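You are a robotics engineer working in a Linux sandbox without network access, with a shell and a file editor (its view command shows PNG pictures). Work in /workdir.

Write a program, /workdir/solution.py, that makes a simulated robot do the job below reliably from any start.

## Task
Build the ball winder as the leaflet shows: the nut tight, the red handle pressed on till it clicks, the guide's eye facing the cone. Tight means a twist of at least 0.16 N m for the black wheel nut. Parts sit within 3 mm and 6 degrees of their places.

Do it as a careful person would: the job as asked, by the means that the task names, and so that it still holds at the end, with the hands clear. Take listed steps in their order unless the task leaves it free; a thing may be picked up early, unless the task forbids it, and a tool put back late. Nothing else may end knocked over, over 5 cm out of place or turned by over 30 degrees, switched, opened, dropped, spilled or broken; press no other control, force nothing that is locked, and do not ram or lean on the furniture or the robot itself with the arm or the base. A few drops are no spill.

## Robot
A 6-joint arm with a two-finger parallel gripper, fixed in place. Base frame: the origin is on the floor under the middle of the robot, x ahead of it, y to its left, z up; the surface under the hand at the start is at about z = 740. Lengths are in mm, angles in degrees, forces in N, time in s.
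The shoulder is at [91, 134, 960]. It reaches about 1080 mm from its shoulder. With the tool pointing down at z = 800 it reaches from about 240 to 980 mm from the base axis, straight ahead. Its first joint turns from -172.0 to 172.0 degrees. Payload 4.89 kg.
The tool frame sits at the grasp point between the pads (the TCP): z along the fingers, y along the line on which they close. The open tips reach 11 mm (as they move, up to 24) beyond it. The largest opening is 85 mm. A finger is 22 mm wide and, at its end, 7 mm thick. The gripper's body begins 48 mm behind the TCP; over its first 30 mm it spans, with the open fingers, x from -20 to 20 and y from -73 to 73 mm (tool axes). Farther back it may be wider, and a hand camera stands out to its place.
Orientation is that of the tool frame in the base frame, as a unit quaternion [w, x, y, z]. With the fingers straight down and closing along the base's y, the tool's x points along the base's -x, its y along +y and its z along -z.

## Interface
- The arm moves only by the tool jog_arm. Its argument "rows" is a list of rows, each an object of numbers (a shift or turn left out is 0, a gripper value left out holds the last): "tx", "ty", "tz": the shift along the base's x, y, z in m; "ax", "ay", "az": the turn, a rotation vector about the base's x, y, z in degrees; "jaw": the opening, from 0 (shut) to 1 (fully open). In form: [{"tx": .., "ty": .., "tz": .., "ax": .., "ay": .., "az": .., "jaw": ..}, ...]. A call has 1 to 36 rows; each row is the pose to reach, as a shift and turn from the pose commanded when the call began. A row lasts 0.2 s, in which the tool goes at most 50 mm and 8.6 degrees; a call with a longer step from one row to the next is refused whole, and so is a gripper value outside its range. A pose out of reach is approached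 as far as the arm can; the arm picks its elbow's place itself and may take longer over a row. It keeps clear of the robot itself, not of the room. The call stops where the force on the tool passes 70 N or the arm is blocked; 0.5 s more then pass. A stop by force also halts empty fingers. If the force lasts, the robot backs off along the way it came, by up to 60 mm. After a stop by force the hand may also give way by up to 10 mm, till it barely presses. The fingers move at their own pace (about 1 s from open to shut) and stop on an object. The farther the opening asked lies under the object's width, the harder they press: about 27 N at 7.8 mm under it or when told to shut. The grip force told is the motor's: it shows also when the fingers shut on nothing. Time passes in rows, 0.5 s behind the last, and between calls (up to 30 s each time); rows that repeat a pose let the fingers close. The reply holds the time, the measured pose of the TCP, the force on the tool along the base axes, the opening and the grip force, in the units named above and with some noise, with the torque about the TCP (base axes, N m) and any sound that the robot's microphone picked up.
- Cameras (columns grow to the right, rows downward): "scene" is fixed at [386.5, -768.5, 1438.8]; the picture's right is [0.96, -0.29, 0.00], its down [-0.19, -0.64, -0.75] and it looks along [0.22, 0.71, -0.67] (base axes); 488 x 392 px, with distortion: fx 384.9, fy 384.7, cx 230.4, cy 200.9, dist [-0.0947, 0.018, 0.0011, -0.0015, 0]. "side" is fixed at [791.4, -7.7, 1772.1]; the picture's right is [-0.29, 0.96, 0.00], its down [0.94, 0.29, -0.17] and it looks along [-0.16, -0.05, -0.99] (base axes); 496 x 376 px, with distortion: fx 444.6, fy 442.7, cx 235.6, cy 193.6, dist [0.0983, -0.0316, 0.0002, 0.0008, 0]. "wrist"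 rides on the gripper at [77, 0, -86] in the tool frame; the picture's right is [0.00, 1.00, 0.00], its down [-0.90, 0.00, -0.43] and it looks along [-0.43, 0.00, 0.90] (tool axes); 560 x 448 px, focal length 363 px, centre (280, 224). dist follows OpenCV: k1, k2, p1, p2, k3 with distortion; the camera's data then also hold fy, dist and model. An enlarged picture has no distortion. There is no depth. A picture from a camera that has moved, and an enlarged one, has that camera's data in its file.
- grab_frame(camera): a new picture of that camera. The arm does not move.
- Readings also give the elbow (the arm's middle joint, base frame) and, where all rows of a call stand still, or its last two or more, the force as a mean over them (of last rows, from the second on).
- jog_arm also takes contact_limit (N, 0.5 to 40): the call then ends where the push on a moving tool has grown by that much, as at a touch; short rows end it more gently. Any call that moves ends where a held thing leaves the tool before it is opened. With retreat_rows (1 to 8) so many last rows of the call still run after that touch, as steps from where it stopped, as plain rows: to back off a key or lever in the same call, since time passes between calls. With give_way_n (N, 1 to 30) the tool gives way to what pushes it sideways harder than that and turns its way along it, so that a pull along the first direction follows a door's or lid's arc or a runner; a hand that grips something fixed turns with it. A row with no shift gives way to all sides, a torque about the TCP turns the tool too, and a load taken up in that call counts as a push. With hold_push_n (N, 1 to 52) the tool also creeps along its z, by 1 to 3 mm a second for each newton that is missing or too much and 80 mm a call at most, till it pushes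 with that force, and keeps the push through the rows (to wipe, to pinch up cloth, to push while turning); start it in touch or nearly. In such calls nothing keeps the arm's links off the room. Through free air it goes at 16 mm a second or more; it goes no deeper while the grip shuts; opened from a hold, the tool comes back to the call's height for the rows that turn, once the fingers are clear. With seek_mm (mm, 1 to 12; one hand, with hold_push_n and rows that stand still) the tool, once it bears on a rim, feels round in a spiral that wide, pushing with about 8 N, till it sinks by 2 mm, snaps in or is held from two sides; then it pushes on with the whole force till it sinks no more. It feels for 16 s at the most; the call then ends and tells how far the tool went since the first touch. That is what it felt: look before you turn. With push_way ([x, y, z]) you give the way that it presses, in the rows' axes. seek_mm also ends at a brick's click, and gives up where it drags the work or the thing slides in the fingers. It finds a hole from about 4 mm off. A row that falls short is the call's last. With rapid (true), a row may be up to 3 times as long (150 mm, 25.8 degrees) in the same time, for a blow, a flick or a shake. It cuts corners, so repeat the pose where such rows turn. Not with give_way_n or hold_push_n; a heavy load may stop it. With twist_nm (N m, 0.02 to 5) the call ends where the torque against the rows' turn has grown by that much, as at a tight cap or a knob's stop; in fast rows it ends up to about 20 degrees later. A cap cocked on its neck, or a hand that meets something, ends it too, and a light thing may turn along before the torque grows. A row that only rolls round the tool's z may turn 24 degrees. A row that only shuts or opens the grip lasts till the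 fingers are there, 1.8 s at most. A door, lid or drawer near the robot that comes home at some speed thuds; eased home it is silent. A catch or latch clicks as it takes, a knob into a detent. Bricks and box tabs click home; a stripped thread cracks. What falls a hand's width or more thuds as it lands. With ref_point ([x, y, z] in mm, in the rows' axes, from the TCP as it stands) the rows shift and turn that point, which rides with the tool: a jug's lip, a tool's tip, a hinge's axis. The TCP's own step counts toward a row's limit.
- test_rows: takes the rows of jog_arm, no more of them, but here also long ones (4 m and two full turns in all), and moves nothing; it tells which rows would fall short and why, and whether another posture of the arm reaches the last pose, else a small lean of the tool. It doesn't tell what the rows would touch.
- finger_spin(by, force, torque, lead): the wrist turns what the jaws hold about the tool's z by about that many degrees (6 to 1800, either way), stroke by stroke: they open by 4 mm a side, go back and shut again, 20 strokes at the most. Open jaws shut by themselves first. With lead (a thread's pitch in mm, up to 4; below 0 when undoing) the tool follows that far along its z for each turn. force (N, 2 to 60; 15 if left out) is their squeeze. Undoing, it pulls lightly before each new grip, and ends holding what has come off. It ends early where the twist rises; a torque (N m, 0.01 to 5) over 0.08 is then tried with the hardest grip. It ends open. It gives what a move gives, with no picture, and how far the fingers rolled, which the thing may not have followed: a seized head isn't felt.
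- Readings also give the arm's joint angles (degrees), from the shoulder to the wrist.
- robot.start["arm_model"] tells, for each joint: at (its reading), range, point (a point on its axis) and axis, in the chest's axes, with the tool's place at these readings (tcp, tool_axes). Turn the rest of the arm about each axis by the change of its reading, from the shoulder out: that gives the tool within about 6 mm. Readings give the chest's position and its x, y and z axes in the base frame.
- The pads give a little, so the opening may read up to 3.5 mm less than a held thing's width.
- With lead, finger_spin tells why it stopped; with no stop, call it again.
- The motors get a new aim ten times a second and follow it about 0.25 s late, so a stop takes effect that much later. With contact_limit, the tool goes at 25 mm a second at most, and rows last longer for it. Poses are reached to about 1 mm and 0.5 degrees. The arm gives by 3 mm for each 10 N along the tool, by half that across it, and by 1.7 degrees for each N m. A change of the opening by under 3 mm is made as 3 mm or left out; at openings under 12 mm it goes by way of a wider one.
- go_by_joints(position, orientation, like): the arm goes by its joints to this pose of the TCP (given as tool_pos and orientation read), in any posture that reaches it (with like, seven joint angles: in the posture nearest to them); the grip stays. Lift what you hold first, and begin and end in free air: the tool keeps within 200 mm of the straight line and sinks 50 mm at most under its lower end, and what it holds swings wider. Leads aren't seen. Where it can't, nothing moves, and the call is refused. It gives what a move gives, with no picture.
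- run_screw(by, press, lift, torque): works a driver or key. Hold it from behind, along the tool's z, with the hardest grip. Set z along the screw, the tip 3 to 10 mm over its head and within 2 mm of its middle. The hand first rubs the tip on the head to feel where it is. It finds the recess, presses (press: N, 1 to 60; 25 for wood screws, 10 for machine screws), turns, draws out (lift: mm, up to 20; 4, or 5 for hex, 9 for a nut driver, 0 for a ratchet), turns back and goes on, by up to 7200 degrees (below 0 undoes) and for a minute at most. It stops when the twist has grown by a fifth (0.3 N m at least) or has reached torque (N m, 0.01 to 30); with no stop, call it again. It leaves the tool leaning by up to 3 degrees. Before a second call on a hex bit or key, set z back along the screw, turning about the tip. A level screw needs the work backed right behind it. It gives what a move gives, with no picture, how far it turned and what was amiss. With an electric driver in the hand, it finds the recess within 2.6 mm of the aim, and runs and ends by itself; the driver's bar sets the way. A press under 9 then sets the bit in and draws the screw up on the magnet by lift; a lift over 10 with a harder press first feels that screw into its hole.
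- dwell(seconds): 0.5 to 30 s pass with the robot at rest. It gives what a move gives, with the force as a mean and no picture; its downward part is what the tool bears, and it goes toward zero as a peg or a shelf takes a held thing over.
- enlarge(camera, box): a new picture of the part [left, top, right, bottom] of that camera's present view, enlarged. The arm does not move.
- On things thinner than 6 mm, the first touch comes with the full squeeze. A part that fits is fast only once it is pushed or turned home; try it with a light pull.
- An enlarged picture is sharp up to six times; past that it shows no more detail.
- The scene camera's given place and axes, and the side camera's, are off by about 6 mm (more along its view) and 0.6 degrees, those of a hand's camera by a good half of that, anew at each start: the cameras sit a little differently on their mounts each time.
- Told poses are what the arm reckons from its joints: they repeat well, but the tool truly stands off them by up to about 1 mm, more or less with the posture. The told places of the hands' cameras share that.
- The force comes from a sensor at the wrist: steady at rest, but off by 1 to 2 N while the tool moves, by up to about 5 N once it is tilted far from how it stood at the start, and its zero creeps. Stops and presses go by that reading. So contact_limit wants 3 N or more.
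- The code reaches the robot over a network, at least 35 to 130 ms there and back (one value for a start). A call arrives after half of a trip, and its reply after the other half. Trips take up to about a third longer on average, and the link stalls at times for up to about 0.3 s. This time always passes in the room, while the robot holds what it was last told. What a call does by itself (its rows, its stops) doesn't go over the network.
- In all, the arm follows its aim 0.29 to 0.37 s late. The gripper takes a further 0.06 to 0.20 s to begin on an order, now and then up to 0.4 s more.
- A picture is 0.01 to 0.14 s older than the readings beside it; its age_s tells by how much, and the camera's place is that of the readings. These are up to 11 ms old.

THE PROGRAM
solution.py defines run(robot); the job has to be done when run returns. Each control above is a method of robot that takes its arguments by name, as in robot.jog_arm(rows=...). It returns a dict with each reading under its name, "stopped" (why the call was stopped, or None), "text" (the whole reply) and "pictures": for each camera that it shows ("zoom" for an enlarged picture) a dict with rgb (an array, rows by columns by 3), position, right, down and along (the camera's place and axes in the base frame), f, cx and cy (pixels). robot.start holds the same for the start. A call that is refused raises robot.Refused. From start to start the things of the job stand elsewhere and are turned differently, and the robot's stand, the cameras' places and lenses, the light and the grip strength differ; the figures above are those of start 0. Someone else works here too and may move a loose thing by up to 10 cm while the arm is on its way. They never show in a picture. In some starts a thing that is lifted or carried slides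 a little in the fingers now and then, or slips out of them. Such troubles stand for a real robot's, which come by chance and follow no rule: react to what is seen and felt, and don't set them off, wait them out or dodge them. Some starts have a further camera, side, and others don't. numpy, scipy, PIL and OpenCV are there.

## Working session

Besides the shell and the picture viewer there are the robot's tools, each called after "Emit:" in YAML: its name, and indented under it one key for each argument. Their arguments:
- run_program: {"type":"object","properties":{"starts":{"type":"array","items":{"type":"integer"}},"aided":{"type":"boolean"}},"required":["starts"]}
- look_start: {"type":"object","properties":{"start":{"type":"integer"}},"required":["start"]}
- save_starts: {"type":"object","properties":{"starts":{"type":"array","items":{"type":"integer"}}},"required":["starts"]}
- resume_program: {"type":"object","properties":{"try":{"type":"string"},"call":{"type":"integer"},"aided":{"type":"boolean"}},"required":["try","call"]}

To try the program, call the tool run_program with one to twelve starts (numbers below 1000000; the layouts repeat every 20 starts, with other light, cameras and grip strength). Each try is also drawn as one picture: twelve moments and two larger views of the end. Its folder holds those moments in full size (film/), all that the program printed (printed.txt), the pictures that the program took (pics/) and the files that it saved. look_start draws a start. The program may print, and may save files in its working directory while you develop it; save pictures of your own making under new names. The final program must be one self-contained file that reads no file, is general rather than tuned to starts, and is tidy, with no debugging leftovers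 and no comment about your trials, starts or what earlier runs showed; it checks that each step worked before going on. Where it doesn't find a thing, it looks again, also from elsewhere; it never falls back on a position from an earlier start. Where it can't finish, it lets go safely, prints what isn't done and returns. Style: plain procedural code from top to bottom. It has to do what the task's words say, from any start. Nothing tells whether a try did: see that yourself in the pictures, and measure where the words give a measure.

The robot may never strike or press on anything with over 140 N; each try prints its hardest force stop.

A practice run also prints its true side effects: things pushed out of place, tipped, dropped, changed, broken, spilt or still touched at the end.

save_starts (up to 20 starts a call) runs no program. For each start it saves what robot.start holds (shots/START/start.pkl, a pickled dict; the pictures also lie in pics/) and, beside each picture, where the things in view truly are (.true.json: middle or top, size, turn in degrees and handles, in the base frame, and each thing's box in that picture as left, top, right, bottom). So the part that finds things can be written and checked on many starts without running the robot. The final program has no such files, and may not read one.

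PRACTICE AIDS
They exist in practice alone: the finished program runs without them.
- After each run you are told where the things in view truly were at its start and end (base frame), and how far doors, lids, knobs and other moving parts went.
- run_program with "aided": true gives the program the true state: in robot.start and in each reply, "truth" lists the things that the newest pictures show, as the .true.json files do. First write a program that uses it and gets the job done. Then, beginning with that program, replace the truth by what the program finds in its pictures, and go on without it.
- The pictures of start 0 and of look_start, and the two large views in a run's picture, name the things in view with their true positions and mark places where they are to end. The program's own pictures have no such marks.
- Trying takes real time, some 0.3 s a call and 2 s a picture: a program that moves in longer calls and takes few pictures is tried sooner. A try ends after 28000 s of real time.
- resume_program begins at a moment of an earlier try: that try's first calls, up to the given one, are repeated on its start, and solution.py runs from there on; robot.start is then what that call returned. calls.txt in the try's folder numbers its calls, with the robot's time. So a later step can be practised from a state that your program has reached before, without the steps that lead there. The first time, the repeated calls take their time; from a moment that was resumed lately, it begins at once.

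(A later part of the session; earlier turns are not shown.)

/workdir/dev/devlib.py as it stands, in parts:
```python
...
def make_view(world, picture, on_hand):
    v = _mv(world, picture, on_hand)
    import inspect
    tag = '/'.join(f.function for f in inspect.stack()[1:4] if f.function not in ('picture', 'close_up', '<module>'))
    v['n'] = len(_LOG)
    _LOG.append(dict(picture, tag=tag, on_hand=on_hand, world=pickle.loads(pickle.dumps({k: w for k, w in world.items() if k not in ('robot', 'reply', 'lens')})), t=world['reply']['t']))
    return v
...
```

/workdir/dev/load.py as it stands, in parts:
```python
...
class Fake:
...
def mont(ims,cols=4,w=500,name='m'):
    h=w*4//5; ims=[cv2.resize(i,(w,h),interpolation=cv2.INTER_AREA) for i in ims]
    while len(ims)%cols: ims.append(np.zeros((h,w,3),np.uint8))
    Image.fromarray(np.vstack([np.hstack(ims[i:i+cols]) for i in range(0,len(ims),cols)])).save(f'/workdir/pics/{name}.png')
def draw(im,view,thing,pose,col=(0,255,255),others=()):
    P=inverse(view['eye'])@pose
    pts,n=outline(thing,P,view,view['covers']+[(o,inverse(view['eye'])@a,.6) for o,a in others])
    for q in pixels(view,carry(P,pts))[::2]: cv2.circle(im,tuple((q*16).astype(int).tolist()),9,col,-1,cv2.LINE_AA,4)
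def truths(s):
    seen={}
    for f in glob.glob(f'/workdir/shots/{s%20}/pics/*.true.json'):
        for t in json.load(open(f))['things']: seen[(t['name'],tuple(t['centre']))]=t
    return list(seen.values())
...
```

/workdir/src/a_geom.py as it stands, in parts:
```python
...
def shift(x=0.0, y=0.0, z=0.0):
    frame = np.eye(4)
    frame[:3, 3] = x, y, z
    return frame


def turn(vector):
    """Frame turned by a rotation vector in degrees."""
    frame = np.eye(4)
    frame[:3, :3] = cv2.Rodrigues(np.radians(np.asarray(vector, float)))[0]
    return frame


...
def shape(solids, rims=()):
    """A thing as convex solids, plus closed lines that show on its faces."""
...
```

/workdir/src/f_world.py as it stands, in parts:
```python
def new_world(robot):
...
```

```bash
cd /workdir; cat src/c_fit.py src/d_arm.py
```

```text
# ---------------------------------------------------------------- fitting shapes to pictures


def pixels(view, points):
    """Pixel places of points given in the camera's frame."""
    return points[..., :2] / np.maximum(points[..., 2:], 1.0) * view["f"] + view["middle"]


def sample(image, places):
    flat = places.reshape(-1, places.shape[-2], 2).astype(np.float32)
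    values = cv2.remap(image, flat[..., 0], flat[..., 1], cv2.INTER_LINEAR, borderMode=cv2.BORDER_REPLICATE)
    return values.reshape(places.shape[:-1] + image.shape[2:])


def hidden(points, thing, pose, margin):
    """Which points (camera's frame) the thing covers, grown by the margin."""
    back = inverse(pose)
    local, eye = carry(back, points), back[:3, 3]
    covered = np.zeros(len(points), bool)
    for faces in thing["faces"]:
        near = faces[:, :3] @ eye + faces[:, 3] - margin
        far = local @ faces[:, :3].T + faces[:, 3] - margin
        cut = near / np.where(np.abs(near - far) < 1e-9, 1e-9, near - far)
        enter = np.where(near > 0, np.where(far > 0, 2.0, cut), 0.0).max(1)
        leave = np.where((near <= 0) & (far > 0), cut, 1.0).min(1)
        covered |= enter < leave
    return covered


def outline(thing, pose, view, covers):
    """Points (thing's frame) on the edges that the camera should see, and their normals in the picture."""
    flat = pixels(view, carry(pose, thing["points"]))
    loops = [span[cv2.convexHull(flat[span].astype(np.float32), returnPoints=False).ravel()]
             for span in thing["solids"]] + thing["rims"]
    first, second = np.concatenate(loops), np.concatenate([np.roll(loop, -1) for loop in loops])
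    step = flat[second] - flat[first]
    length = np.linalg.norm(step, axis=1) + 1e-9
    ends = np.cumsum(length)
    along = np.arange(0.0, ends[-1], max(np.clip(ends[-1] / 500, 1.0, 5.0), ends[-1] / 4000))
    index = np.searchsorted(ends, along)
    share = (1 - (ends[index] - along) / length[index])[:, None]
    points = thing["points"][first[index]] * (1 - share) + thing["points"][second[index]] * share
    normal = (step / length[:, None])[index][:, ::-1] * [1, -1]
    ahead = carry(pose, points)
    place = pixels(view, ahead)
    seen = (place > 3).all(1) & (place < view["size"] - 4).all(1) & (ahead[:, 2] > 30)
    seen[seen] = ~hidden(ahead[seen], thing, pose, -0.25)
    for other, other_pose, margin in covers:
        seen[seen] = ~hidden(ahead[seen], other, other_pose, margin)
    return points[seen], normal[seen]


def contrast(view, places, normal, blur):
    """Colour step across the normals; places is (..., points, 2)."""
    if blur not in view["slopes"]:
        smooth = cv2.GaussianBlur(view["lab"], (0, 0), blur)
        view["slopes"][blur] = [cv2.Sobel(smooth, cv2.CV_32F, k, 1 - k, scale=blur / 3.2) for k in (1, 0)]
    across, down = view["slopes"][blur]
    return np.linalg.norm(sample(across, places) * normal[:, :1] + sample(down, places) * normal[:, 1:], axis=-1)


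def nearest_edges(view, place, normal, reach):
    """Offset along each normal to the best edge within reach (pixels), and a weight for it."""
    offsets = np.arange(-np.ceil(reach) - 1, np.ceil(reach) + 1.1, 0.5)
    power = contrast(view, place + offsets[:, None, None] * normal, normal, 1.0)
    inner = power[1:-1]
    peaks = (inner >= power[:-2]) & (inner > power[2:])
    merit = np.sqrt(inner) * peaks * np.exp(-0.5 * (offsets[1:-1, None] / reach) ** 2)
    best, column = merit.argmax(0) + 1, np.arange(len(place))
    before, top, after = (power[np.clip(best + k, 0, len(offsets) - 1), column] for k in (-2, 0, 2))
    offset = offsets[best] + np.clip(0.5 * (before - after) / np.minimum(before - 2 * top + after, -1e-6), -1, 1)
    return offset, np.clip((top - 1.8) / 5.0, 0, 1) * (merit.max(0) > 0)


def linearise(thing, view, placing, x, covers):
    """The outline's pixels and normals, their change with each unknown, and the size of a pixel in mm."""
    pose = placing(x, view)
    points, normal = outline(thing, pose, view, covers(view))
    if len(points) < 12:
        return None
    ahead = carry(pose, points)
    place = pixels(view, ahead)
    change = [pixels(view, carry(placing(x + 0.01 * unit, view), points)) - place for unit in np.eye(len(x))]
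    return place, normal, np.array(change) / 0.01, ahead[:, 2].mean() / view["f"]


def rough_fit(thing, view, placing, spread, covers):
    """Random search for the unknowns that lay the outline on the strongest edges."""
    draws = np.random.default_rng(0).uniform(-1, 1, (900, len(spread)))
    draws[0] = 0
    x = np.zeros(len(spread))
    for width, blur_mm in ((2.0, 1.2), (0.8, 0.7), (0.3, 0.4)):
        line = linearise(thing, view, placing, x, covers)
        if line is None:
            break
        place, normal, change, scale = line
        thin = slice(None, None, 1 + len(place) // 160)
        steps = draws * spread * width
        moved = place[thin] + np.einsum("hk,knc->hnc", steps, change[:, thin])
        power = contrast(view, moved, normal[thin], float(np.clip(round(blur_mm / scale), 1, 8)))
        stray = (((x + steps) / np.maximum(spread, 1e-6)) ** 2).sum(1)
        x = x + steps[((power / (power + 12.0)).mean(1) - 0.002 * stray).argmax()]
    return x


def fine_fit(thing, views, placing, spread, covers, x=None, reaches=(1.5, 1.0, 0.7, 0.5, 0.5)):
    """Robust least squares on the edges; gives the unknowns and the share of the outline that lies on edges."""
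    spread = np.maximum(spread, 1e-4)
    x = np.zeros(len(spread)) if x is None else x
    quality = 0.0
    for reach in reaches:
        slopes, gaps, weights, slack = [], [], [], []
        for view in views:
            line = linearise(thing, view, placing, x, covers)
            if line is None:
                continue
            place, normal, change, scale = line
            offset, weight = nearest_edges(view, place, normal, max(reach / scale, 1.5))
            slopes.append((change * normal).sum(2).T * scale)
            gaps.append(offset * scale)
            weights.append(weight)
            slack.append(np.full(len(place), max(0.4, scale)))
        if not gaps:
            return x, 0.0
        slopes, gaps, weights, slack = map(np.concatenate, (slopes, gaps, weights, slack))
        noise = np.maximum(reach, slack) / 2.5
        step = np.zeros(len(x))
        for _ in range(6):
            trust = weights / (noise ** 2 + (gaps - slopes @ step) ** 2) * 40 * len(views) / len(gaps)
            step = np.linalg.solve((slopes.T * trust) @ slopes + np.diag(spread ** -2.0),
                                   (slopes.T * trust) @ gaps - x / spread ** 2)
        x = x + step
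        quality = float(np.mean((weights > 0.15) & (np.abs(gaps - slopes @ step) < slack)))
    return x, quality


def refine(thing, view, pose, spread, axes=None, others=(), rough=True):
    """Better pose (base frame) of a thing in one picture, and how well it fits.

    spread: how far it may shift (mm) and turn (degrees) in the given frame, by default the base's axes at
    its middle.  others: (shape, pose) of things that may stand in front of it.
    """
    axes = shift(*carry(pose, thing["middle"])) if axes is None else axes
    before, after = inverse(view["eye"]) @ axes, inverse(axes) @ pose
    covered = view["covers"] + [(other, inverse(view["eye"]) @ at, 0.6) for other, at in others]
    spread = np.asarray(spread, float)

    def placing(x, _):
        return before @ nudge(x) @ after

    starts = [np.zeros(6)] + ([rough_fit(thing, view, placing, spread, lambda _: covered)] if rough else [])
    x, quality = max((fine_fit(thing, [view], placing, spread, lambda _: covered, start) for start in starts),
                     key=lambda result: result[1])
    return axes @ nudge(x) @ after, quality


# ---------------------------------------------------------------- the arm and its hand

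DOWN = np.diag([-1.0, 1.0, -1.0, 1.0])
CAMERA = shift(77, 0, -86) @ turn(-25.5 * Y) @ turn(90 * Z)
SHOULDER = np.array([60.0, 0.0, 960.0])
UPPER_ARM, FOREARM = 425.0, 392.0
ROLL_LIMIT = 168.0
OPEN = 85.0


class Trouble(Exception):
    """A step went wrong and has to be begun again."""


def tip_reach(width):
    """How far the finger tips stand past the TCP."""
    return float(np.interp(width, [0, 18, 28, 36, 45, 60, 85], [23.8, 24.0, 23.5, 22.8, 21.6, 18.9, 11.2]))


def beads(start, end, radius):
    count = 2 + int(np.linalg.norm(np.subtract(end, start)) / radius / 1.1)
    return np.column_stack([np.linspace(start, end, count), np.full(count, radius)])


@functools.lru_cache(maxsize=64)
def hand_beads(width):
    """The hand as spheres (x, y, z, radius) in the tool's frame."""
    half, tip = width / 2, tip_reach(width)
    finger = [beads((-9, half + y, tip - 2), (9, half + y, tip - 2), 2.0) for y in (2, 5)]
    for side in (1, -1):
        finger += [beads((7.5 * side, half + 3.5, tip - 5), (7.5 * side, half + 3.5, tip - 38), 3.6),
                   beads((4.5 * side, half + 7, tip - 12), (4.5 * side, half + 7, tip - 38), 7.0),
                   beads((6 * side, half + 9, tip - 47), (6 * side, half + 20, tip - 53), 12.5),
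                   beads((6 * side, half + 20, tip - 53), (6 * side, 52, -72 - 0.3 * width), 13.5)]
    finger = np.vstack(finger)
    body = [beads((0, -22, -68), (0, 22, -68), 21), beads((0, 0, -108), (0, 0, -180), 41),
            beads((35, 0, -130), (85, 0, -105), 10), beads((86, 0, -103), (86, 0, -105), 25),
            beads((-42, 0, -98), (-42, 0, -122), 24)]
    return np.vstack([finger, finger * [1, -1, 1, 1]] + body)


def finger_shape(width):
    """What the fingers hide from the hand's camera."""
    half, tip = width / 2, tip_reach(width)
    pad = np.vstack([oblong(-11, 11, half, half + 7, tip), oblong(-11, 11, half, half + 13.5, tip - 7),
                     oblong(-11, 11, half, half + 13.5, tip - 38)])
    links = np.vstack([oblong(-15, 15, half - 1, half + 15, tip - 36), oblong(-20, 20, half - 2, half + 34, tip - 48),
                       oblong(-20, 20, 5, 70, -75)])
    return shape([piece * [1, side, 1] for piece in (pad, links) for side in (1, -1)])


def wrist_axes(position, axis):
    """The wrist's centre, the direction of the arm's level joints, and the wrist's link, for a TCP and tool axis."""
    wrist = position - 242 * axis
    span = max(np.hypot(*(wrist - SHOULDER)[:2]), 135.0)
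    swing = np.radians(bearing(wrist - SHOULDER)) - np.arcsin(134 / span)
    side = np.array([-np.sin(swing), np.cos(swing), 0.0])
    link = np.cross(axis, side)
    return wrist, side, link / max(np.linalg.norm(link), 1e-6)


def wrist_roll(tool):
    """The last joint's angle at this pose."""
    link = wrist_axes(tool[:3, 3], tool[:3, 2])[2]
    return float(np.degrees(np.arctan2(link @ tool[:3, 1], -link @ tool[:3, 0])))


def rolled_tool(position, axis, roll):
    link = wrist_axes(position, axis)[2]
    tool = shift(*position)
    tool[:3, :3] = np.column_stack([-link, np.cross(link, axis), axis])
    return tool @ turn(roll * Z)


def arm_beads(tool):
    """The wrist and forearm as spheres in the base frame; None where the pose is out of easy reach."""
    axis = tool[:3, 2]
    wrist, side, link = wrist_axes(tool[:3, 3], axis)
    end = wrist - 100 * link - 127 * side
    line = end - SHOULDER - 7 * side
    stretch = np.linalg.norm(line)
    if not 230 < stretch < 808 or abs(axis @ side) > 0.88 or abs(wrist_roll(tool)) > ROLL_LIMIT:
        return None
    part = (stretch ** 2 + UPPER_ARM ** 2 - FOREARM ** 2) / (2 * stretch)
    elbow = end - line + (part * line + np.sqrt(UPPER_ARM ** 2 - part ** 2) * np.cross(line, side)) / stretch
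    return np.vstack([beads(wrist + 50 * axis, wrist - 20 * axis, 46), beads(wrist, wrist - 120 * link, 46),
                      beads(wrist - 100 * link, end - 20 * side, 50), beads(end, elbow, 46)])


def room_left(spheres, things):
    """Least gap between spheres (base frame) and things given as (shape, pose)."""
    least = 200.0
    for thing, pose in things:
        local = carry(inverse(pose), spheres[:, :3])
        near = np.linalg.norm(local - thing["middle"], axis=1) - thing["radius"] - spheres[:, 3] < least
        if near.any():
            least = min(least, (distances(thing, local[near]) - spheres[near, 3]).min())
    return least


def placed(frame, spheres):
    return np.column_stack([carry(frame, spheres[:, :3]), spheres[:, 3]])


def clearance(world, tool, width, things, load=None):
    """Least gap of hand, arm and load to the things, and to the bench; both negative if out of reach."""
    arm = arm_beads(tool)
    if arm is None:
        return -100.0, -100.0
    hand = hand_beads(round(width))
    spheres = np.vstack([arm, placed(tool, hand if load is None else np.vstack([hand, load]))])
    return room_left(spheres, things), (spheres[:, 2] - spheres[:, 3]).min() - world["bench"]


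def filling(thing):
    """Spheres that fill a thing."""
    low, high = thing["points"].min(0), thing["points"].max(0)
    grid = np.stack(np.meshgrid(*[np.linspace(a + 4, b - 4, 2 + int((b - a) / 11)) for a, b in zip(low, high)]), -1)
    grid = grid.reshape(-1, 3)
    grid = grid[distances(thing, grid) < 1]
    return np.column_stack([grid, np.full(len(grid), 5.0)])


def obstacles(world, but=None):
    things = [(SHAPES[thing["kind"]], thing["pose"]) for thing in world["loose"] if thing is not but]
    things += [(SHAPES[thing["kind"]], thing["pose"]) for thing in world["built"].values() if thing is not but]
    if world["leaflet"] is not None:
        things.append((SHAPES["leaflet"], world["leaflet"]))
    return things + ([(BOARD, world["board"])] if world["board"] is not None else [])


# ---------------------------------------------------------------- moving


def note(world, reply, aim=None):
    """Take the readings of a reply; aim is the pose that was commanded, if the call ran to its end."""
    w, x, y, z = reply["orientation"]
    tool = shift(*reply["tool_pos"])
    tool[:3, :3] = Rotation.from_quat([x, y, z, w]).as_matrix()
    if aim is None or reply["stopped"] or np.linalg.norm((tool - aim)[:3, 3]) > 4:
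        aim = tool
    else:
        position = 0.8 * aim[:3, 3] + 0.2 * tool[:3, 3]
        aim = turn(0.5 * turn_between(aim, tool)) @ aim
        aim[:3, 3] = position
    world.update(tool=tool, aim=aim, width=reply["width"], force=np.array(reply["ft_force"]), reply=reply)
    return reply


def row(origin, pose):
    values = [*(pose - origin)[:3, 3] / 1000, *turn_between(origin, pose)]
    return dict(zip(("tx", "ty", "tz", "ax", "ay", "az"), map(float, values)))


def follow(world, poses, **options):
    """Run through poses, one for each row, in as many calls as that takes."""
    while True:
        rows = []
        for pose in poses[:36]:
            if rows and np.linalg.norm(turn_between(world["aim"], pose)) > 160:
                break
            rows.append(row(world["aim"], pose))
        reply = note(world, world["robot"].jog_arm(rows=rows, **options), poses[len(rows) - 1])
        poses = poses[len(rows):]
        if reply["stopped"] or not poses:
            return reply


def straight(start, goal, pace=30.0, eased=True):
    """Poses on the straight way between two poses, at most pace mm apart."""
    way, spin = (goal - start)[:3, 3], turn_between(start, goal)
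    count = max(np.linalg.norm(way) / pace, np.linalg.norm(spin) / 7.0, 0.01)
    poses = []
    for share in shares(count, eased):
        pose = turn(share * spin) @ start
        pose[:3, 3] = start[:3, 3] + share * way
        poses.append(pose)
    return poses


def shares(count, eased=True):
    """Fractions of a way of count full steps, with a soft start and end."""
    steps = np.ones(int(np.ceil(count)))
    if eased:
        steps = np.concatenate([[0.4], steps, [0.55, 0.2]])
    return np.cumsum(steps) / steps.sum()


def swing(start, goal, pace):
    """Poses between two poses, with the last joint turning the way that stays inside its range."""
    way, roll = (goal - start)[:3, 3], wrist_roll(start)
    rolling = wrist_roll(goal) - roll
    tipping = np.cross(start[:3, 2], goal[:3, 2])
    tipping *= angle_between(start[:3, 2], goal[:3, 2]) / max(np.linalg.norm(tipping), 1e-9)
    count = max(np.linalg.norm(way) / pace, abs(rolling) / 7.5, 0.01)
    while True:
        poses = [rolled_tool(start[:3, 3] + share * way, carry(turn(share * tipping), start[:3, 2]),
                             roll + share * rolling) for share in shares(count)]
        if max(np.linalg.norm(turn_between(a, b)) for a, b in zip([start] + poses, poses)) < 7.9:
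            return poses
        count = count * 1.15 + 0.5


def slide(world, goal, pace=25.0):
    """Straight move through free air."""
    if follow(world, straight(world["aim"], goal, pace))["stopped"]:
        raise Trouble("the move was stopped: " + world["reply"]["stopped"])


def feel(world, goal, limit, pace=3.0, **options):
    """Straight move that ends at a touch; tells whether it touched."""
    poses = straight(world["aim"], goal, pace, eased=False)
    return bool(follow(world, poses, contact_limit=limit, **options)["stopped"])


def route(world, goal):
    """Rows' poses up, across and down to the goal, at the least height that is clear; None if there is none."""
    start, held = world["aim"], world["held"]
    things = obstacles(world)
    load = None if held is None else placed(held["grip"], filling(SHAPES[held["kind"]]))
    ends = [min(clearance(world, pose, world["width"], things, load)) for pose in (start, goal)]
    wanted = min(18.0, max(ends[0], 6.0) - 1, ends[1] - 1)
    for height in np.arange(min(start[2, 3], goal[2, 3]), world["bench"] + 520, 20.0):
        first, last = (shift(z=max(height - pose[2, 3], 0)) @ pose for pose in (start, goal))
        across = swing(first, last, 45.0 if held is None else 35.0)
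        if all(min(clearance(world, pose, world["width"], things, load)) >= wanted for pose in across):
            rise = straight(start, first) if first[2, 3] > start[2, 3] + 0.1 else []
            return rise + across + (straight(last, goal) if last[2, 3] > goal[2, 3] + 0.1 else [])
    return None


def travel(world, goal):
    poses = route(world, goal)
    if poses is None:
        middle = (world["aim"][:3, 3] + goal[:3, 3]) / 2 - SHOULDER
        position = SHOULDER + [*(middle[:2] * 560 / np.hypot(*middle[:2])), world["bench"] + 330 - SHOULDER[2]]
        poses = route(world, rolled_tool(position, -Z, (wrist_roll(world["aim"]) + wrist_roll(goal)) / 2))
        if poses is not None and not follow(world, poses)["stopped"]:
            poses = route(world, goal)
    if poses is None:
        raise Trouble("no clear way for the hand")
    if follow(world, poses)["stopped"]:
        raise Trouble("the move was stopped: " + world["reply"]["stopped"])


def set_jaw(world, width):
    aim = world["aim"]
    note(world, world["robot"].jog_arm(rows=[{"jaw": float(np.clip(width / OPEN, 0, 1))}]), aim)
```

```bash
cd /workdir; cat src/e_see.py src/f_world.py dev/devlib.py dev/load.py dev/o_board.py
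```

```text
# ---------------------------------------------------------------- looking


def make_view(world, picture, on_hand):
    rgb, f = picture["rgb"], picture["f"]
    middle = np.array([picture["cx"], picture["cy"]]) - 0.5
    if "dist" in picture:
        lens = np.array([[f, 0, middle[0]], [0, picture.get("fy", f), middle[1]], [0, 0, 1]])
        plain = np.array([[f, 0, middle[0]], [0, f, middle[1]], [0, 0, 1]])
        rgb = cv2.undistort(rgb, lens, np.asarray(picture["dist"], float), None, plain)
    told = shift(*picture["position"])
    told[:3, :3] = Rotation.from_matrix(np.column_stack([picture[k] for k in ("right", "down", "along")])).as_matrix()
    view = {"rgb": rgb, "f": f, "middle": middle, "size": np.array(rgb.shape[1::-1]), "told": told, "eye": told,
            "lab": cv2.cvtColor(rgb.astype(np.float32) / 255, cv2.COLOR_RGB2Lab) * np.float32([1, 1.5, 1.5]),
            "slopes": {}, "covers": []}
    if on_hand:
        view["eye"] = told @ world["mount"]
        view["tool"] = told @ inverse(CAMERA)
        view["tool"][:3, 3] = world["tool"][:3, 3]
        view["covers"] = [(finger_shape(world["width"]), inverse(view["eye"]) @ view["tool"], world["blur"])]
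    return view


def picture(world, camera="wrist"):
    return make_view(world, world["robot"].grab_frame(camera=camera)["pictures"][camera], camera == "wrist")


def close_up(world, points, margin):
    """An enlarged picture from the hand that holds these points (base frame) and a margin (mm) round them."""
    lens = world["lens"]
    ahead = carry(inverse(world["tool"] @ world["camera"]), points)
    place = pixels(lens, ahead)
    half = np.ptp(place, axis=0) / 2 + margin * lens["f"] / max(ahead[:, 2].min(), 50.0)
    half = max((half / lens["size"]).max(), 0.1) * lens["size"]
    if half[0] > 0.42 * lens["size"][0]:
        return picture(world)
    centre = np.clip((place.min(0) + place.max(0)) / 2, half, lens["size"] - half)
    box = [float(value) for value in (*(centre - half), *(centre + half))]
    return make_view(world, world["robot"].enlarge(camera="wrist", box=box)["pictures"]["zoom"], True)


def look_from(world, point, distance, slants=(25.5, 12, 0, 38, 50), headings=None):
    """Bring the hand's camera to where it looks at the point, slanted by the first angle that can be reached."""
    things, choices = obstacles(world), []
    for rank, slant in enumerate(slants):
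        for heading in np.arange(0, 360, 15.0) if headings is None else headings:
            tool = turn(heading * Z) @ turn((25.5 - slant) * Y) @ DOWN
            tool[:3, 3] = point - carry(tool @ CAMERA, distance * Z)
            effort = 400 * rank + abs(wrist_roll(tool) - wrist_roll(world["aim"]))
            choices.append((effort + 0.3 * abs(wrist_roll(tool)), tool))
    for _, tool in sorted(choices, key=lambda choice: choice[0]):
        if min(clearance(world, tool, world["width"], things)) > 25:
            travel(world, tool)
            return True
    return False


def on_level(view, place, height):
    """The point at this height that a pixel shows."""
    ray = np.append((np.asarray(place) - view["middle"]) / view["f"], 1.0) @ view["eye"][:3, :3].T
    return view["eye"][:3, 3] + ray * (height - view["eye"][2, 3]) / min(ray[2], -1e-3)


def silhouette(view, thing, pose, corner=(0, 0), size=None):
    """Mask of a thing at a pose in the camera's frame."""
    width, height = view["size"] if size is None else size
    mask = np.zeros((height, width), np.uint8)
    ahead = carry(pose, thing["points"])
    flat = np.clip(pixels(view, ahead) - corner, -8000, 8000)
    for span in thing["solids"]:
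        if (ahead[span, 2] > 1).any():
            cv2.fillConvexPoly(mask, cv2.convexHull((flat[span] * 8).astype(np.int32)), 1, shift=3)
    return mask


def grown(mask, radius):
    side = 2 * int(np.ceil(radius)) + 1
    return cv2.dilate(mask.astype(np.uint8), cv2.getStructuringElement(cv2.MORPH_ELLIPSE, (side, side)))


def colour_maps(view):
    """For each colour of the kit, how likely each pixel has it."""
    if "colours" not in view:
        logs = np.log(cv2.GaussianBlur(view["rgb"].astype(np.float32), (0, 0), 0.7) + 4)
        tones = np.dstack([logs[..., 0] - logs[..., 1], logs[..., 2] - logs[..., 1], logs[..., 1]])
        green = (tones[..., 0] < 0.03) & (tones[..., 1] < -0.1) & (tones[..., 2] > 3.6)
        bench = np.median(tones[green], axis=0) if green.sum() > 200 else np.float32([-0.06, -0.3, 4.9])
        odds = {name: sum(np.exp(-0.5 * np.minimum((((tones - bench - mean) / spread) ** 2).sum(2), 60))
                          for mean, spread in modes) for name, modes in COLOURS.items()}
        total = sum(odds.values()) + 1e-4
        view["colours"] = {name: (value / total).astype(np.float32) for name, value in odds.items()}
    return view["colours"]


def bench_area(view):
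    """Mask of the bench top, with all that stands on it."""
    green = cv2.morphologyEx((colour_maps(view)["bench"] > 0.5).astype(np.uint8), cv2.MORPH_OPEN, np.ones((5, 5)))
    count, labels, stats, _ = cv2.connectedComponentsWithStats(green)
    area = np.zeros_like(green)
    if count > 1:
        large = np.isin(labels, 1 + np.flatnonzero(stats[1:, 4] > 0.1 * stats[1:, 4].max()))
        cv2.fillConvexPoly(area, cv2.convexHull(cv2.findNonZero(large.astype(np.uint8))), 1)
    return area


def blobs(view, mask, height, least_area):
    """Middles (base frame, at this height) of the mask's patches of at least that many square mm, largest first."""
    mask = cv2.morphologyEx(mask.astype(np.uint8), cv2.MORPH_OPEN, np.ones((3, 3)))
    count, _, stats, centres = cv2.connectedComponentsWithStats(mask)
    found = []
    for k in 1 + np.argsort(-stats[1:count, 4]):
        point = on_level(view, centres[k], height)
        if stats[k, 4] * (carry(inverse(view["eye"]), point)[2] / view["f"]) ** 2 > least_area:
            found.append(point)
    return found


def match(view, thing, pose, likely, known, reach):
    """Shift a thing on its level, by up to reach mm, to where it best covers the likely pixels; pose and score."""
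    seen = inverse(view["eye"]) @ pose
    centre = carry(seen, thing["middle"])
    if centre[2] < 60:
        return pose, 0.0
    scale = view["f"] / centre[2]
    band, reach = max(2.0, 4 * scale), int(reach * scale) + 2
    flat = pixels(view, carry(seen, thing["points"]))
    corner = np.floor(flat.min(0) - band - 1).astype(int)
    size = np.minimum(np.ceil(flat.max(0) + band + 1).astype(int) - corner, 900)
    inside = silhouette(view, thing, seen, corner, size)
    around = grown(inside, band) - inside
    window = np.float32([[1, 0, reach - corner[0]], [0, 1, reach - corner[1]]])
    likely, known = (cv2.warpAffine(np.float32(image), window, tuple(int(n) for n in size + 2 * reach))
                     for image in (likely * known, known))
    means = []
    for mask in (np.float32(inside), np.float32(around)):
        weight = cv2.matchTemplate(known, mask, cv2.TM_CCORR)
        means.append(cv2.matchTemplate(likely, mask, cv2.TM_CCORR) / np.maximum(weight, 0.7 * mask.sum() + 1))
    _, score, _, best = cv2.minMaxLoc(means[0] - means[1])
    middle = carry(pose, thing["middle"])
    return shift(*on_level(view, pixels(view, centre) + best - reach, middle[2]) - middle) @ pose, score


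def resting(thing, attitude, point, level):
    """Pose of a thing with this attitude, its middle over the point, lying on the level."""
    middle = carry(attitude, thing["middle"])
    return shift(point[0] - middle[0], point[1] - middle[1], level - carry(attitude, thing["points"])[:, 2].min()) @ attitude


def best_match(view, thing, attitudes, point, level, likely, known, reach):
    pose, _ = max((match(view, thing, resting(thing, attitude, point, level), likely, known, reach)
                   for attitude in attitudes), key=lambda result: result[1])
    return match(view, thing, pose, likely, known, 6)


def unhidden(view, things=()):
    """Mask of the pixels that neither the fingers nor the given things take up."""
    covers = [(thing, pose) for thing, pose, _ in view["covers"]]
    covers += [(thing, inverse(view["eye"]) @ pose) for thing, pose in things]
    mask = np.zeros(view["size"][::-1], np.uint8)
    for k, (thing, pose) in enumerate(covers):
        mask |= grown(silhouette(view, thing, pose), 14 if k < len(view["covers"]) else 2)
    return 1 - mask


def spot_board(world, view):
    """Rough pose of the board in a picture, or None; which end is which stays open."""
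    likely, known = colour_maps(view)["teak"] + colour_maps(view)["walnut"], unhidden(view)
    attitudes = [turn(heading * Z) for heading in range(0, 180, 6)]
    results = [best_match(view, BOARD, attitudes, point, world["bench"], likely, known, 60)
               for point in blobs(view, (likely > 0.5) * bench_area(view) * known, world["bench"] + 15, 6000)[:4]]
    pose, score = max(results, key=lambda result: result[1], default=(None, 0.0))
    return pose if score > 0.5 else None


def new_world(robot):
    lens = robot.start["pictures"]["wrist"]
    world = {"robot": robot, "bench": 740.0, "mount": np.eye(4), "camera": CAMERA, "blur": 5.0, "board": None,
             "leaflet": None, "loose": [], "built": {}, "held": None,
             "lens": {"f": lens["f"], "middle": np.array([lens["cx"], lens["cy"]]),
                      "size": np.array(lens["rgb"].shape[1::-1])}}
    note(world, robot.start)
    return world


import pickle, time, os
np.set_printoptions(precision=2, suppress=True, linewidth=200)
_LOG = []
_mv = make_view
def make_view(world, picture, on_hand):
    v = _mv(world, picture, on_hand)
    import inspect
    tag = '/'.join(f.function for f in inspect.stack()[1:4] if f.function not in ('picture', 'close_up', '<module>'))
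    v['n'] = len(_LOG)
    _LOG.append(dict(picture, tag=tag, on_hand=on_hand, world=pickle.loads(pickle.dumps({k: w for k, w in world.items() if k not in ('robot', 'reply', 'lens')})), t=world['reply']['t']))
    return v
def dump():
    pickle.dump(_LOG, open('shots.pkl', 'wb'))
def brief(T):
    return '[%.2f %.2f %.2f | yaw %.1f tilt %.1f>%.0f]' % (*T[:3, 3], bearing(T[:3, 0]), angle_between(T[:3, 2], Z), bearing(T[:3, 2]))
import glob,pickle,json,sys,time
for f in sorted(glob.glob('/workdir/src/*.py')): exec(compile(open(f).read(),f,'exec'))
from PIL import Image
np.set_printoptions(precision=2,suppress=True,linewidth=200)
class Fake:
    def __init__(s,start): s.start=start
def brief(T):
    return '[%.2f %.2f %.2f | yaw %.1f tilt %.1f>%.0f]' % (*T[:3, 3], bearing(T[:3, 0]), angle_between(T[:3, 2], Z), bearing(T[:3, 2]))
def mont(ims,cols=4,w=500,name='m'):
    h=w*4//5; ims=[cv2.resize(i,(w,h),interpolation=cv2.INTER_AREA) for i in ims]
    while len(ims)%cols: ims.append(np.zeros((h,w,3),np.uint8))
    Image.fromarray(np.vstack([np.hstack(ims[i:i+cols]) for i in range(0,len(ims),cols)])).save(f'/workdir/pics/{name}.png')
def draw(im,view,thing,pose,col=(0,255,255),others=()):
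    P=inverse(view['eye'])@pose
    pts,n=outline(thing,P,view,view['covers']+[(o,inverse(view['eye'])@a,.6) for o,a in others])
    for q in pixels(view,carry(P,pts))[::2]: cv2.circle(im,tuple((q*16).astype(int).tolist()),9,col,-1,cv2.LINE_AA,4)
def truths(s):
    seen={}
    for f in glob.glob(f'/workdir/shots/{s%20}/pics/*.true.json'):
        for t in json.load(open(f))['things']: seen[(t['name'],tuple(t['centre']))]=t
    return list(seen.values())
def label(im,t): cv2.putText(im,str(t),(5,20),0,.65,(255,255,0),2); return im
exec(open('/workdir/dev/load.py').read())
for s in range(20):
    d=pickle.load(open(f'shots/{s}/start.pkl','rb')); w=new_world(Fake(d)); out=[]
    t=time.time()
    for cam in ('scene','side'):
        v=make_view(w,d['pictures'][cam],False); p=spot_board(w,v); out.append(None if p is None else brief(p)[:32])
    print(s,out,'roll %.1f %.1f'%(wrist_roll(w['tool']),d['joint angles'][6]),round(time.time()-t,1), np.abs(w['tool']@CAMERA-make_view(w,d['pictures']['wrist'],True)['told'])[:3,:3].max().round(4), (arm_beads(w['tool'])[-1,:3]-d['elbow']))
```

View /workdir/start0/pics/000_scene.png

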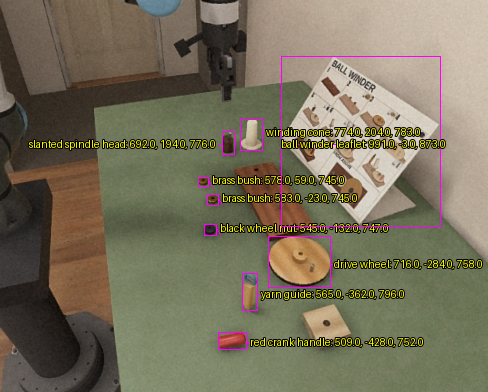

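View /workdir/start0/pics/000_wrist.png

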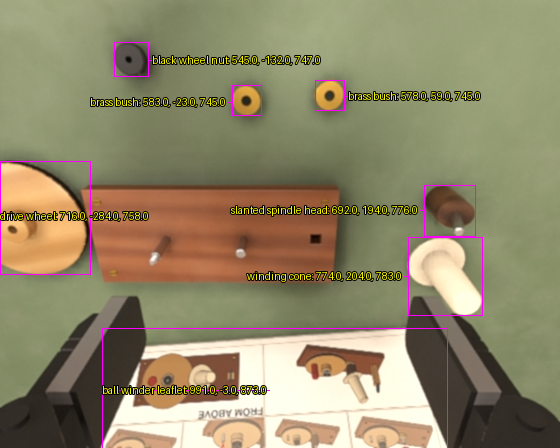

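```bash
cd /workdir; cat dev/m_base.py | head -80; cat shots/0/pics/000_wrist.true.json | head -c 2500; ls pics | head -50; ls runs
```

```text
exec(open('/workdir/dev/fitdev.py').read())
sh=pickle.load(open('runs/005_start0/shots.pkl','rb')); sh4=pickle.load(open('runs/004_start0/shots.pkl','rb'))
V=[mkview(p) for p in sh[:13]]
def build(x):
    L,W,H=x['L']/2,x['W']/2,x['H']
    so=[block(-W,W,-L,L,-H,0),lathe([(x['r'],0),(x['r'],x['hA']-1),(x['r']-1,x['hA'])],0,x['A']),lathe([(x['r'],0),(x['r'],x['hB']-.5),(x['r']-.5,x['hB'])],0,x['B']),lathe([(3,x['hB']-2),(3,x['hS']-.6),(2.4,x['hS'])],0,x['B'])]
    ri=[oblong(-W,W,-L,L,0),oblong(-x['q']/2,x['q']/2,x['G']-x['q']/2,x['G']+x['q']/2,0)]+[ring(x['rs'],x['zs'],a*x['sx'],b*x['sy']) for a in (1,-1) for b in (1,-1)]
    return so,ri,shift(x['x'],x['y'],x['z'])@turn(Z*x['yaw'])
x0=dict(x=739,y=-67.5,z=758,yaw=0,L=280,W=120,H=18,r=5,hA=34,hB=42,hS=55,A=33,B=-55,G=118,q=13,rs=4.5,zs=.5,sx=46,sy=126,**{f'c{i}':0 for i in range(6)})
sp=dict(x=5,y=5,z=5,yaw=2,c0=4,c1=4,c2=4,c3=.5,c4=.5,c5=.5)
x,ims=devfit(build,V,x0,sp,[6,4,3,2]); pr(x)
V+=[mkview(p) for p in sh[13:19]+sh4[2:8]]
x,ims=devfit(build,V,x,dict({k:3 for k in x},**sp),[3,2,1.5,1,1,.6,.6],verbose=True); pr(x)
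mont([ims[i] for i in (0,2,4,12,15,17,20,21)])
{"time_s": 0.0, "things": [{"name": "brass bush", "centre": [578.0, 59.0, 745.0], "size": [28.0, 28.0, 10.0], "yaw": 63.0, "tilt": 0, "foot_top_z": [740.0, 750.0], "box": [315, 80, 344, 110]}, {"name": "brass bush", "centre": [583.0, -23.0, 745.0], "size": [28.0, 28.0, 10.0], "yaw": -66.0, "tilt": 0, "foot_top_z": [740.0, 750.0], "box": [232, 85, 261, 115]}, {"name": "drive wheel", "centre": [716.0, -284.0, 758.0], "size": [140.0, 140.0, 36.0], "yaw": -77.0, "tilt": 0, "foot_top_z": [740.0, 776.0], "box": [0, 161, 90, 274]}, {"name": "slanted spindle head", "centre": [692.0, 194.0, 776.0], "size": [36.0, 36.0, 71.0], "yaw": 133.0, "tilt": 0, "foot_top_z": [740.0, 811.0], "box": [424, 185, 475, 236]}, {"name": "winding cone", "centre": [774.0, 204.0, 783.0], "size": [68.0, 68.0, 86.0], "yaw": -100.0, "tilt": 0, "foot_top_z": [740.0, 826.0], "box": [408, 237, 482, 315]}, {"name": "yarn guide", "centre": [565.0, -362.0, 796.0], "size": [18.0, 31.0, 112.0], "yaw": 37.0, "tilt": 0, "foot_top_z": [740.0, 852.0]}, {"name": "black wheel nut", "centre": [545.0, -132.0, 747.0], "size": [28.0, 28.0, 14.0], "yaw": -123.0, "tilt": 0, "foot_top_z": [740.0, 754.0], "box": [114, 42, 148, 76]}, {"name": "red crank handle", "centre": [509.0, -428.0, 752.0], "size": [25.0, 25.0, 51.0], "yaw": -106.0, "tilt": 88, "foot_top_z": [736.0, 767.0]}, {"name": "ball winder leaflet", "centre": [991.0, -3.0, 873.0], "size": [420.0, 193.0, 265.0], "yaw": -85.0, "tilt": 0, "foot_top_z": [740.0, 1005.0], "box": [102, 328, 447, 448]}]}leaf.png
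m.png
sheet_scene_0.png
sheet_scene_1.png
sheet_side_0.png
sheet_side_1.png
sheet_wrist_0.png
sheet_wrist_1.png
002_start0
003_start4
004_start0
005_start0
006_start0
007_start0
```

```bash
cd /workdir; cat > dev/tl.py <<'E'
exec(open('/workdir/dev/load.py').read())
for s in range(20):
    print(s, '; '.join('%s (%d,%d) y%d'%(t['name'].split()[-1],t['centre'][0],t['centre'][1],t.get('yaw',0)) for t in sorted(truths(s),key=lambda t:t['name'])))
print(truths(0)[0])
E
python3 dev/tl.py
```

```text
0 leaflet (991,-3) y-85; nut (545,-132) y-123; bush (578,59) y63; bush (583,-23) y-66; wheel (716,-284) y-77; handle (509,-428) y-106; head (692,194) y133; cone (774,204) y-100; guide (565,-362) y37
1 nut (623,-150) y-155; bush (875,392) y-157; bush (667,80) y178; wheel (958,-354) y90; handle (571,-73) y-114; head (869,-11) y95; cone (730,213) y-38; guide (807,-213) y82
2 nut (653,39) y108; bush (891,267) y134; bush (932,194) y111; wheel (803,-230) y-11; handle (609,-269) y-120; head (698,153) y169; cone (715,265) y89; guide (965,-250) y-150
3 nut (603,58) y32; bush (654,379) y-135; bush (843,306) y-118; offcut (694,-305) y-90; wheel (832,-241) y78; handle (551,-19) y-128; head (513,106) y140; cone (679,491) y-40; guide (601,-207) y-179
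4 nut (534,8) y-105; bush (990,364) y-145; bush (651,79) y3; offcut (744,-355) y-90; wheel (910,-320) y157; handle (697,-15) y-43; head (774,349) y-82; cone (739,264) y-83; guide (544,-335) y32
5 nut (575,-385) y90; bush (848,269) y-91; bush (711,391) y-90; wheel (988,-253) y-106; handle (611,-95) y-33; head (670,131) y153; cone (643,24) y149; guide (748,-186) y-45
6 leaflet (939,-43) y-96; nut (446,-420) y25; bush (461,138) y83; bush (616,149) y-92; offcut (644,-455) y-90; wheel (784,-401) y-1; handle (703,-271) y-166; head (907,252) y156; cone (727,164) y50; guide (475,-82) y118
7 nut (587,-323) y13; bush (570,-131) y84; bush (534,171) y24; offcut (644,-455) y-90; wheel (912,-372) y9; handle (528,-276) y171; head (494,-77) y150; cone (767,272) y26; guide (640,-261) y55
8 nut (502,-74) y-110; bush (591,68) y159; bush (458,38) y-147; offcut (644,-405) y-90; wheel (713,-232) y-35; handle (532,-278) y20; head (804,-35) y-56; cone (417,180) y145; guide (776,-409) y35
9 nut (882,46) y107; bush (615,7) y-64; bush (805,295) y-139; wheel (765,-201) y28; handle (610,-141) y166; head (774,356) y54; cone (641,317) y157; guide (621,-80) y-63
10 nut (517,-94) y-99; bush (596,267) y33; bush (687,268) y112; offcut (644,-405) y-90; wheel (777,-375) y96; handle (596,5) y94; head (792,384) y-60; cone (500,81) y52; guide (598,-309) y144
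11 nut (892,-76) y130; bush (643,-145) y95; bush (525,23) y19; wheel (831,-312) y-6; handle (576,-270) y170; head (866,90) y139; cone (858,213) y170; guide (552,-361) y-88
12 nut (596,-189) y15; bush (496,203) y-128; bush (793,257) y-68; wheel (806,-184) y31; handle (672,-116) y101; head (887,216) y59; cone (805,439) y-47; guide (658,-352) y87
13 nut (621,35) y-112; bush (855,43) y-7; bush (862,240) y-53; offcut (694,-405) y-90; wheel (771,-251) y24; handle (845,-481) y161; head (527,100) y149; cone (781,171) y26; guide (503,-153) y36
14 nut (214,501) y171; bush (160,689) y61; bush (218,879) y-157; offcut (565,416) y-45; wheel (677,614) y95; handle (483,610) y-36; head (49,696) y134; cone (127,851) y74; guide (659,448) y-154
15 nut (773,-68) y135; bush (783,78) y-173; bush (491,285) y15; offcut (644,-405) y-90; wheel (506,-11) y121; handle (540,-215) y-167; head (770,279) y-22; cone (650,218) y-117; guide (721,-297) y44
16 nut (625,-284) y-28; bush (844,-37) y-132; bush (580,-33) y-159; wheel (741,-279) y176; handle (511,-36) y-130; head (845,188) y78; cone (786,277) y3; guide (913,-368) y-120
17 nut (767,80) y72; bush (861,293) y-116; bush (813,387) y-8; wheel (738,-216) y-107; handle (454,-278) y-122; head (554,44) y-180; cone (727,250) y-114; guide (669,-457) y-136
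18 nut (567,-78) y145; bush (528,13) y-165; bush (593,252) y104; offcut (644,-405) y-90; wheel (673,-244) y92; handle (545,-186) y-41; head (543,76) y98; cone (726,206) y54; guide (713,-507) y-68
19 nut (837,-483) y68; bush (920,341) y-103; bush (672,-66) y35; wheel (839,-255) y-89; handle (717,-283) y52; head (707,160) y8; cone (849,206) y163; guide (758,-106) y-22
{'name': 'brass bush', 'centre': [578.0, 59.0, 745.0], 'size': [28.0, 28.0, 10.0], 'yaw': 63.0, 'tilt': 0, 'foot_top_z': [740.0, 750.0], 'box': [198, 177, 208, 186]}
```

```bash
cd /workdir; cat > dev/o_leaf.py <<'E'
exec(open('/workdir/dev/load.py').read())
ims=[]
for s in (0,6):
    d=pickle.load(open(f'shots/{s}/start.pkl','rb')); w=new_world(Fake(d))
    t=[t for t in truths(s) if 'leaflet' in t['name']][0]
    P=shift(t['centre'][0],t['centre'][1],740)@turn((t['yaw']+90)*Z)@shift(-96.5)
    for cam in ('scene','side','wrist'):
        v=make_view(w,d['pictures'][cam],cam=='wrist'); im=v['rgb'].copy()
        draw(im,v,shape([SHAPES['leaflet']['points']],[SHAPES['leaflet']['points'][[0,3,7,4]],SHAPES['leaflet']['points'][[1,2,6,5]]]),P); ims.append(im)
mont(ims,3,620)
print(sorted({t['foot_top_z'][0] for s in range(20) for t in truths(s) if 'bush' in t['name']}))
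E
python3 dev/o_leaf.py
```

```text
[740.0]
```

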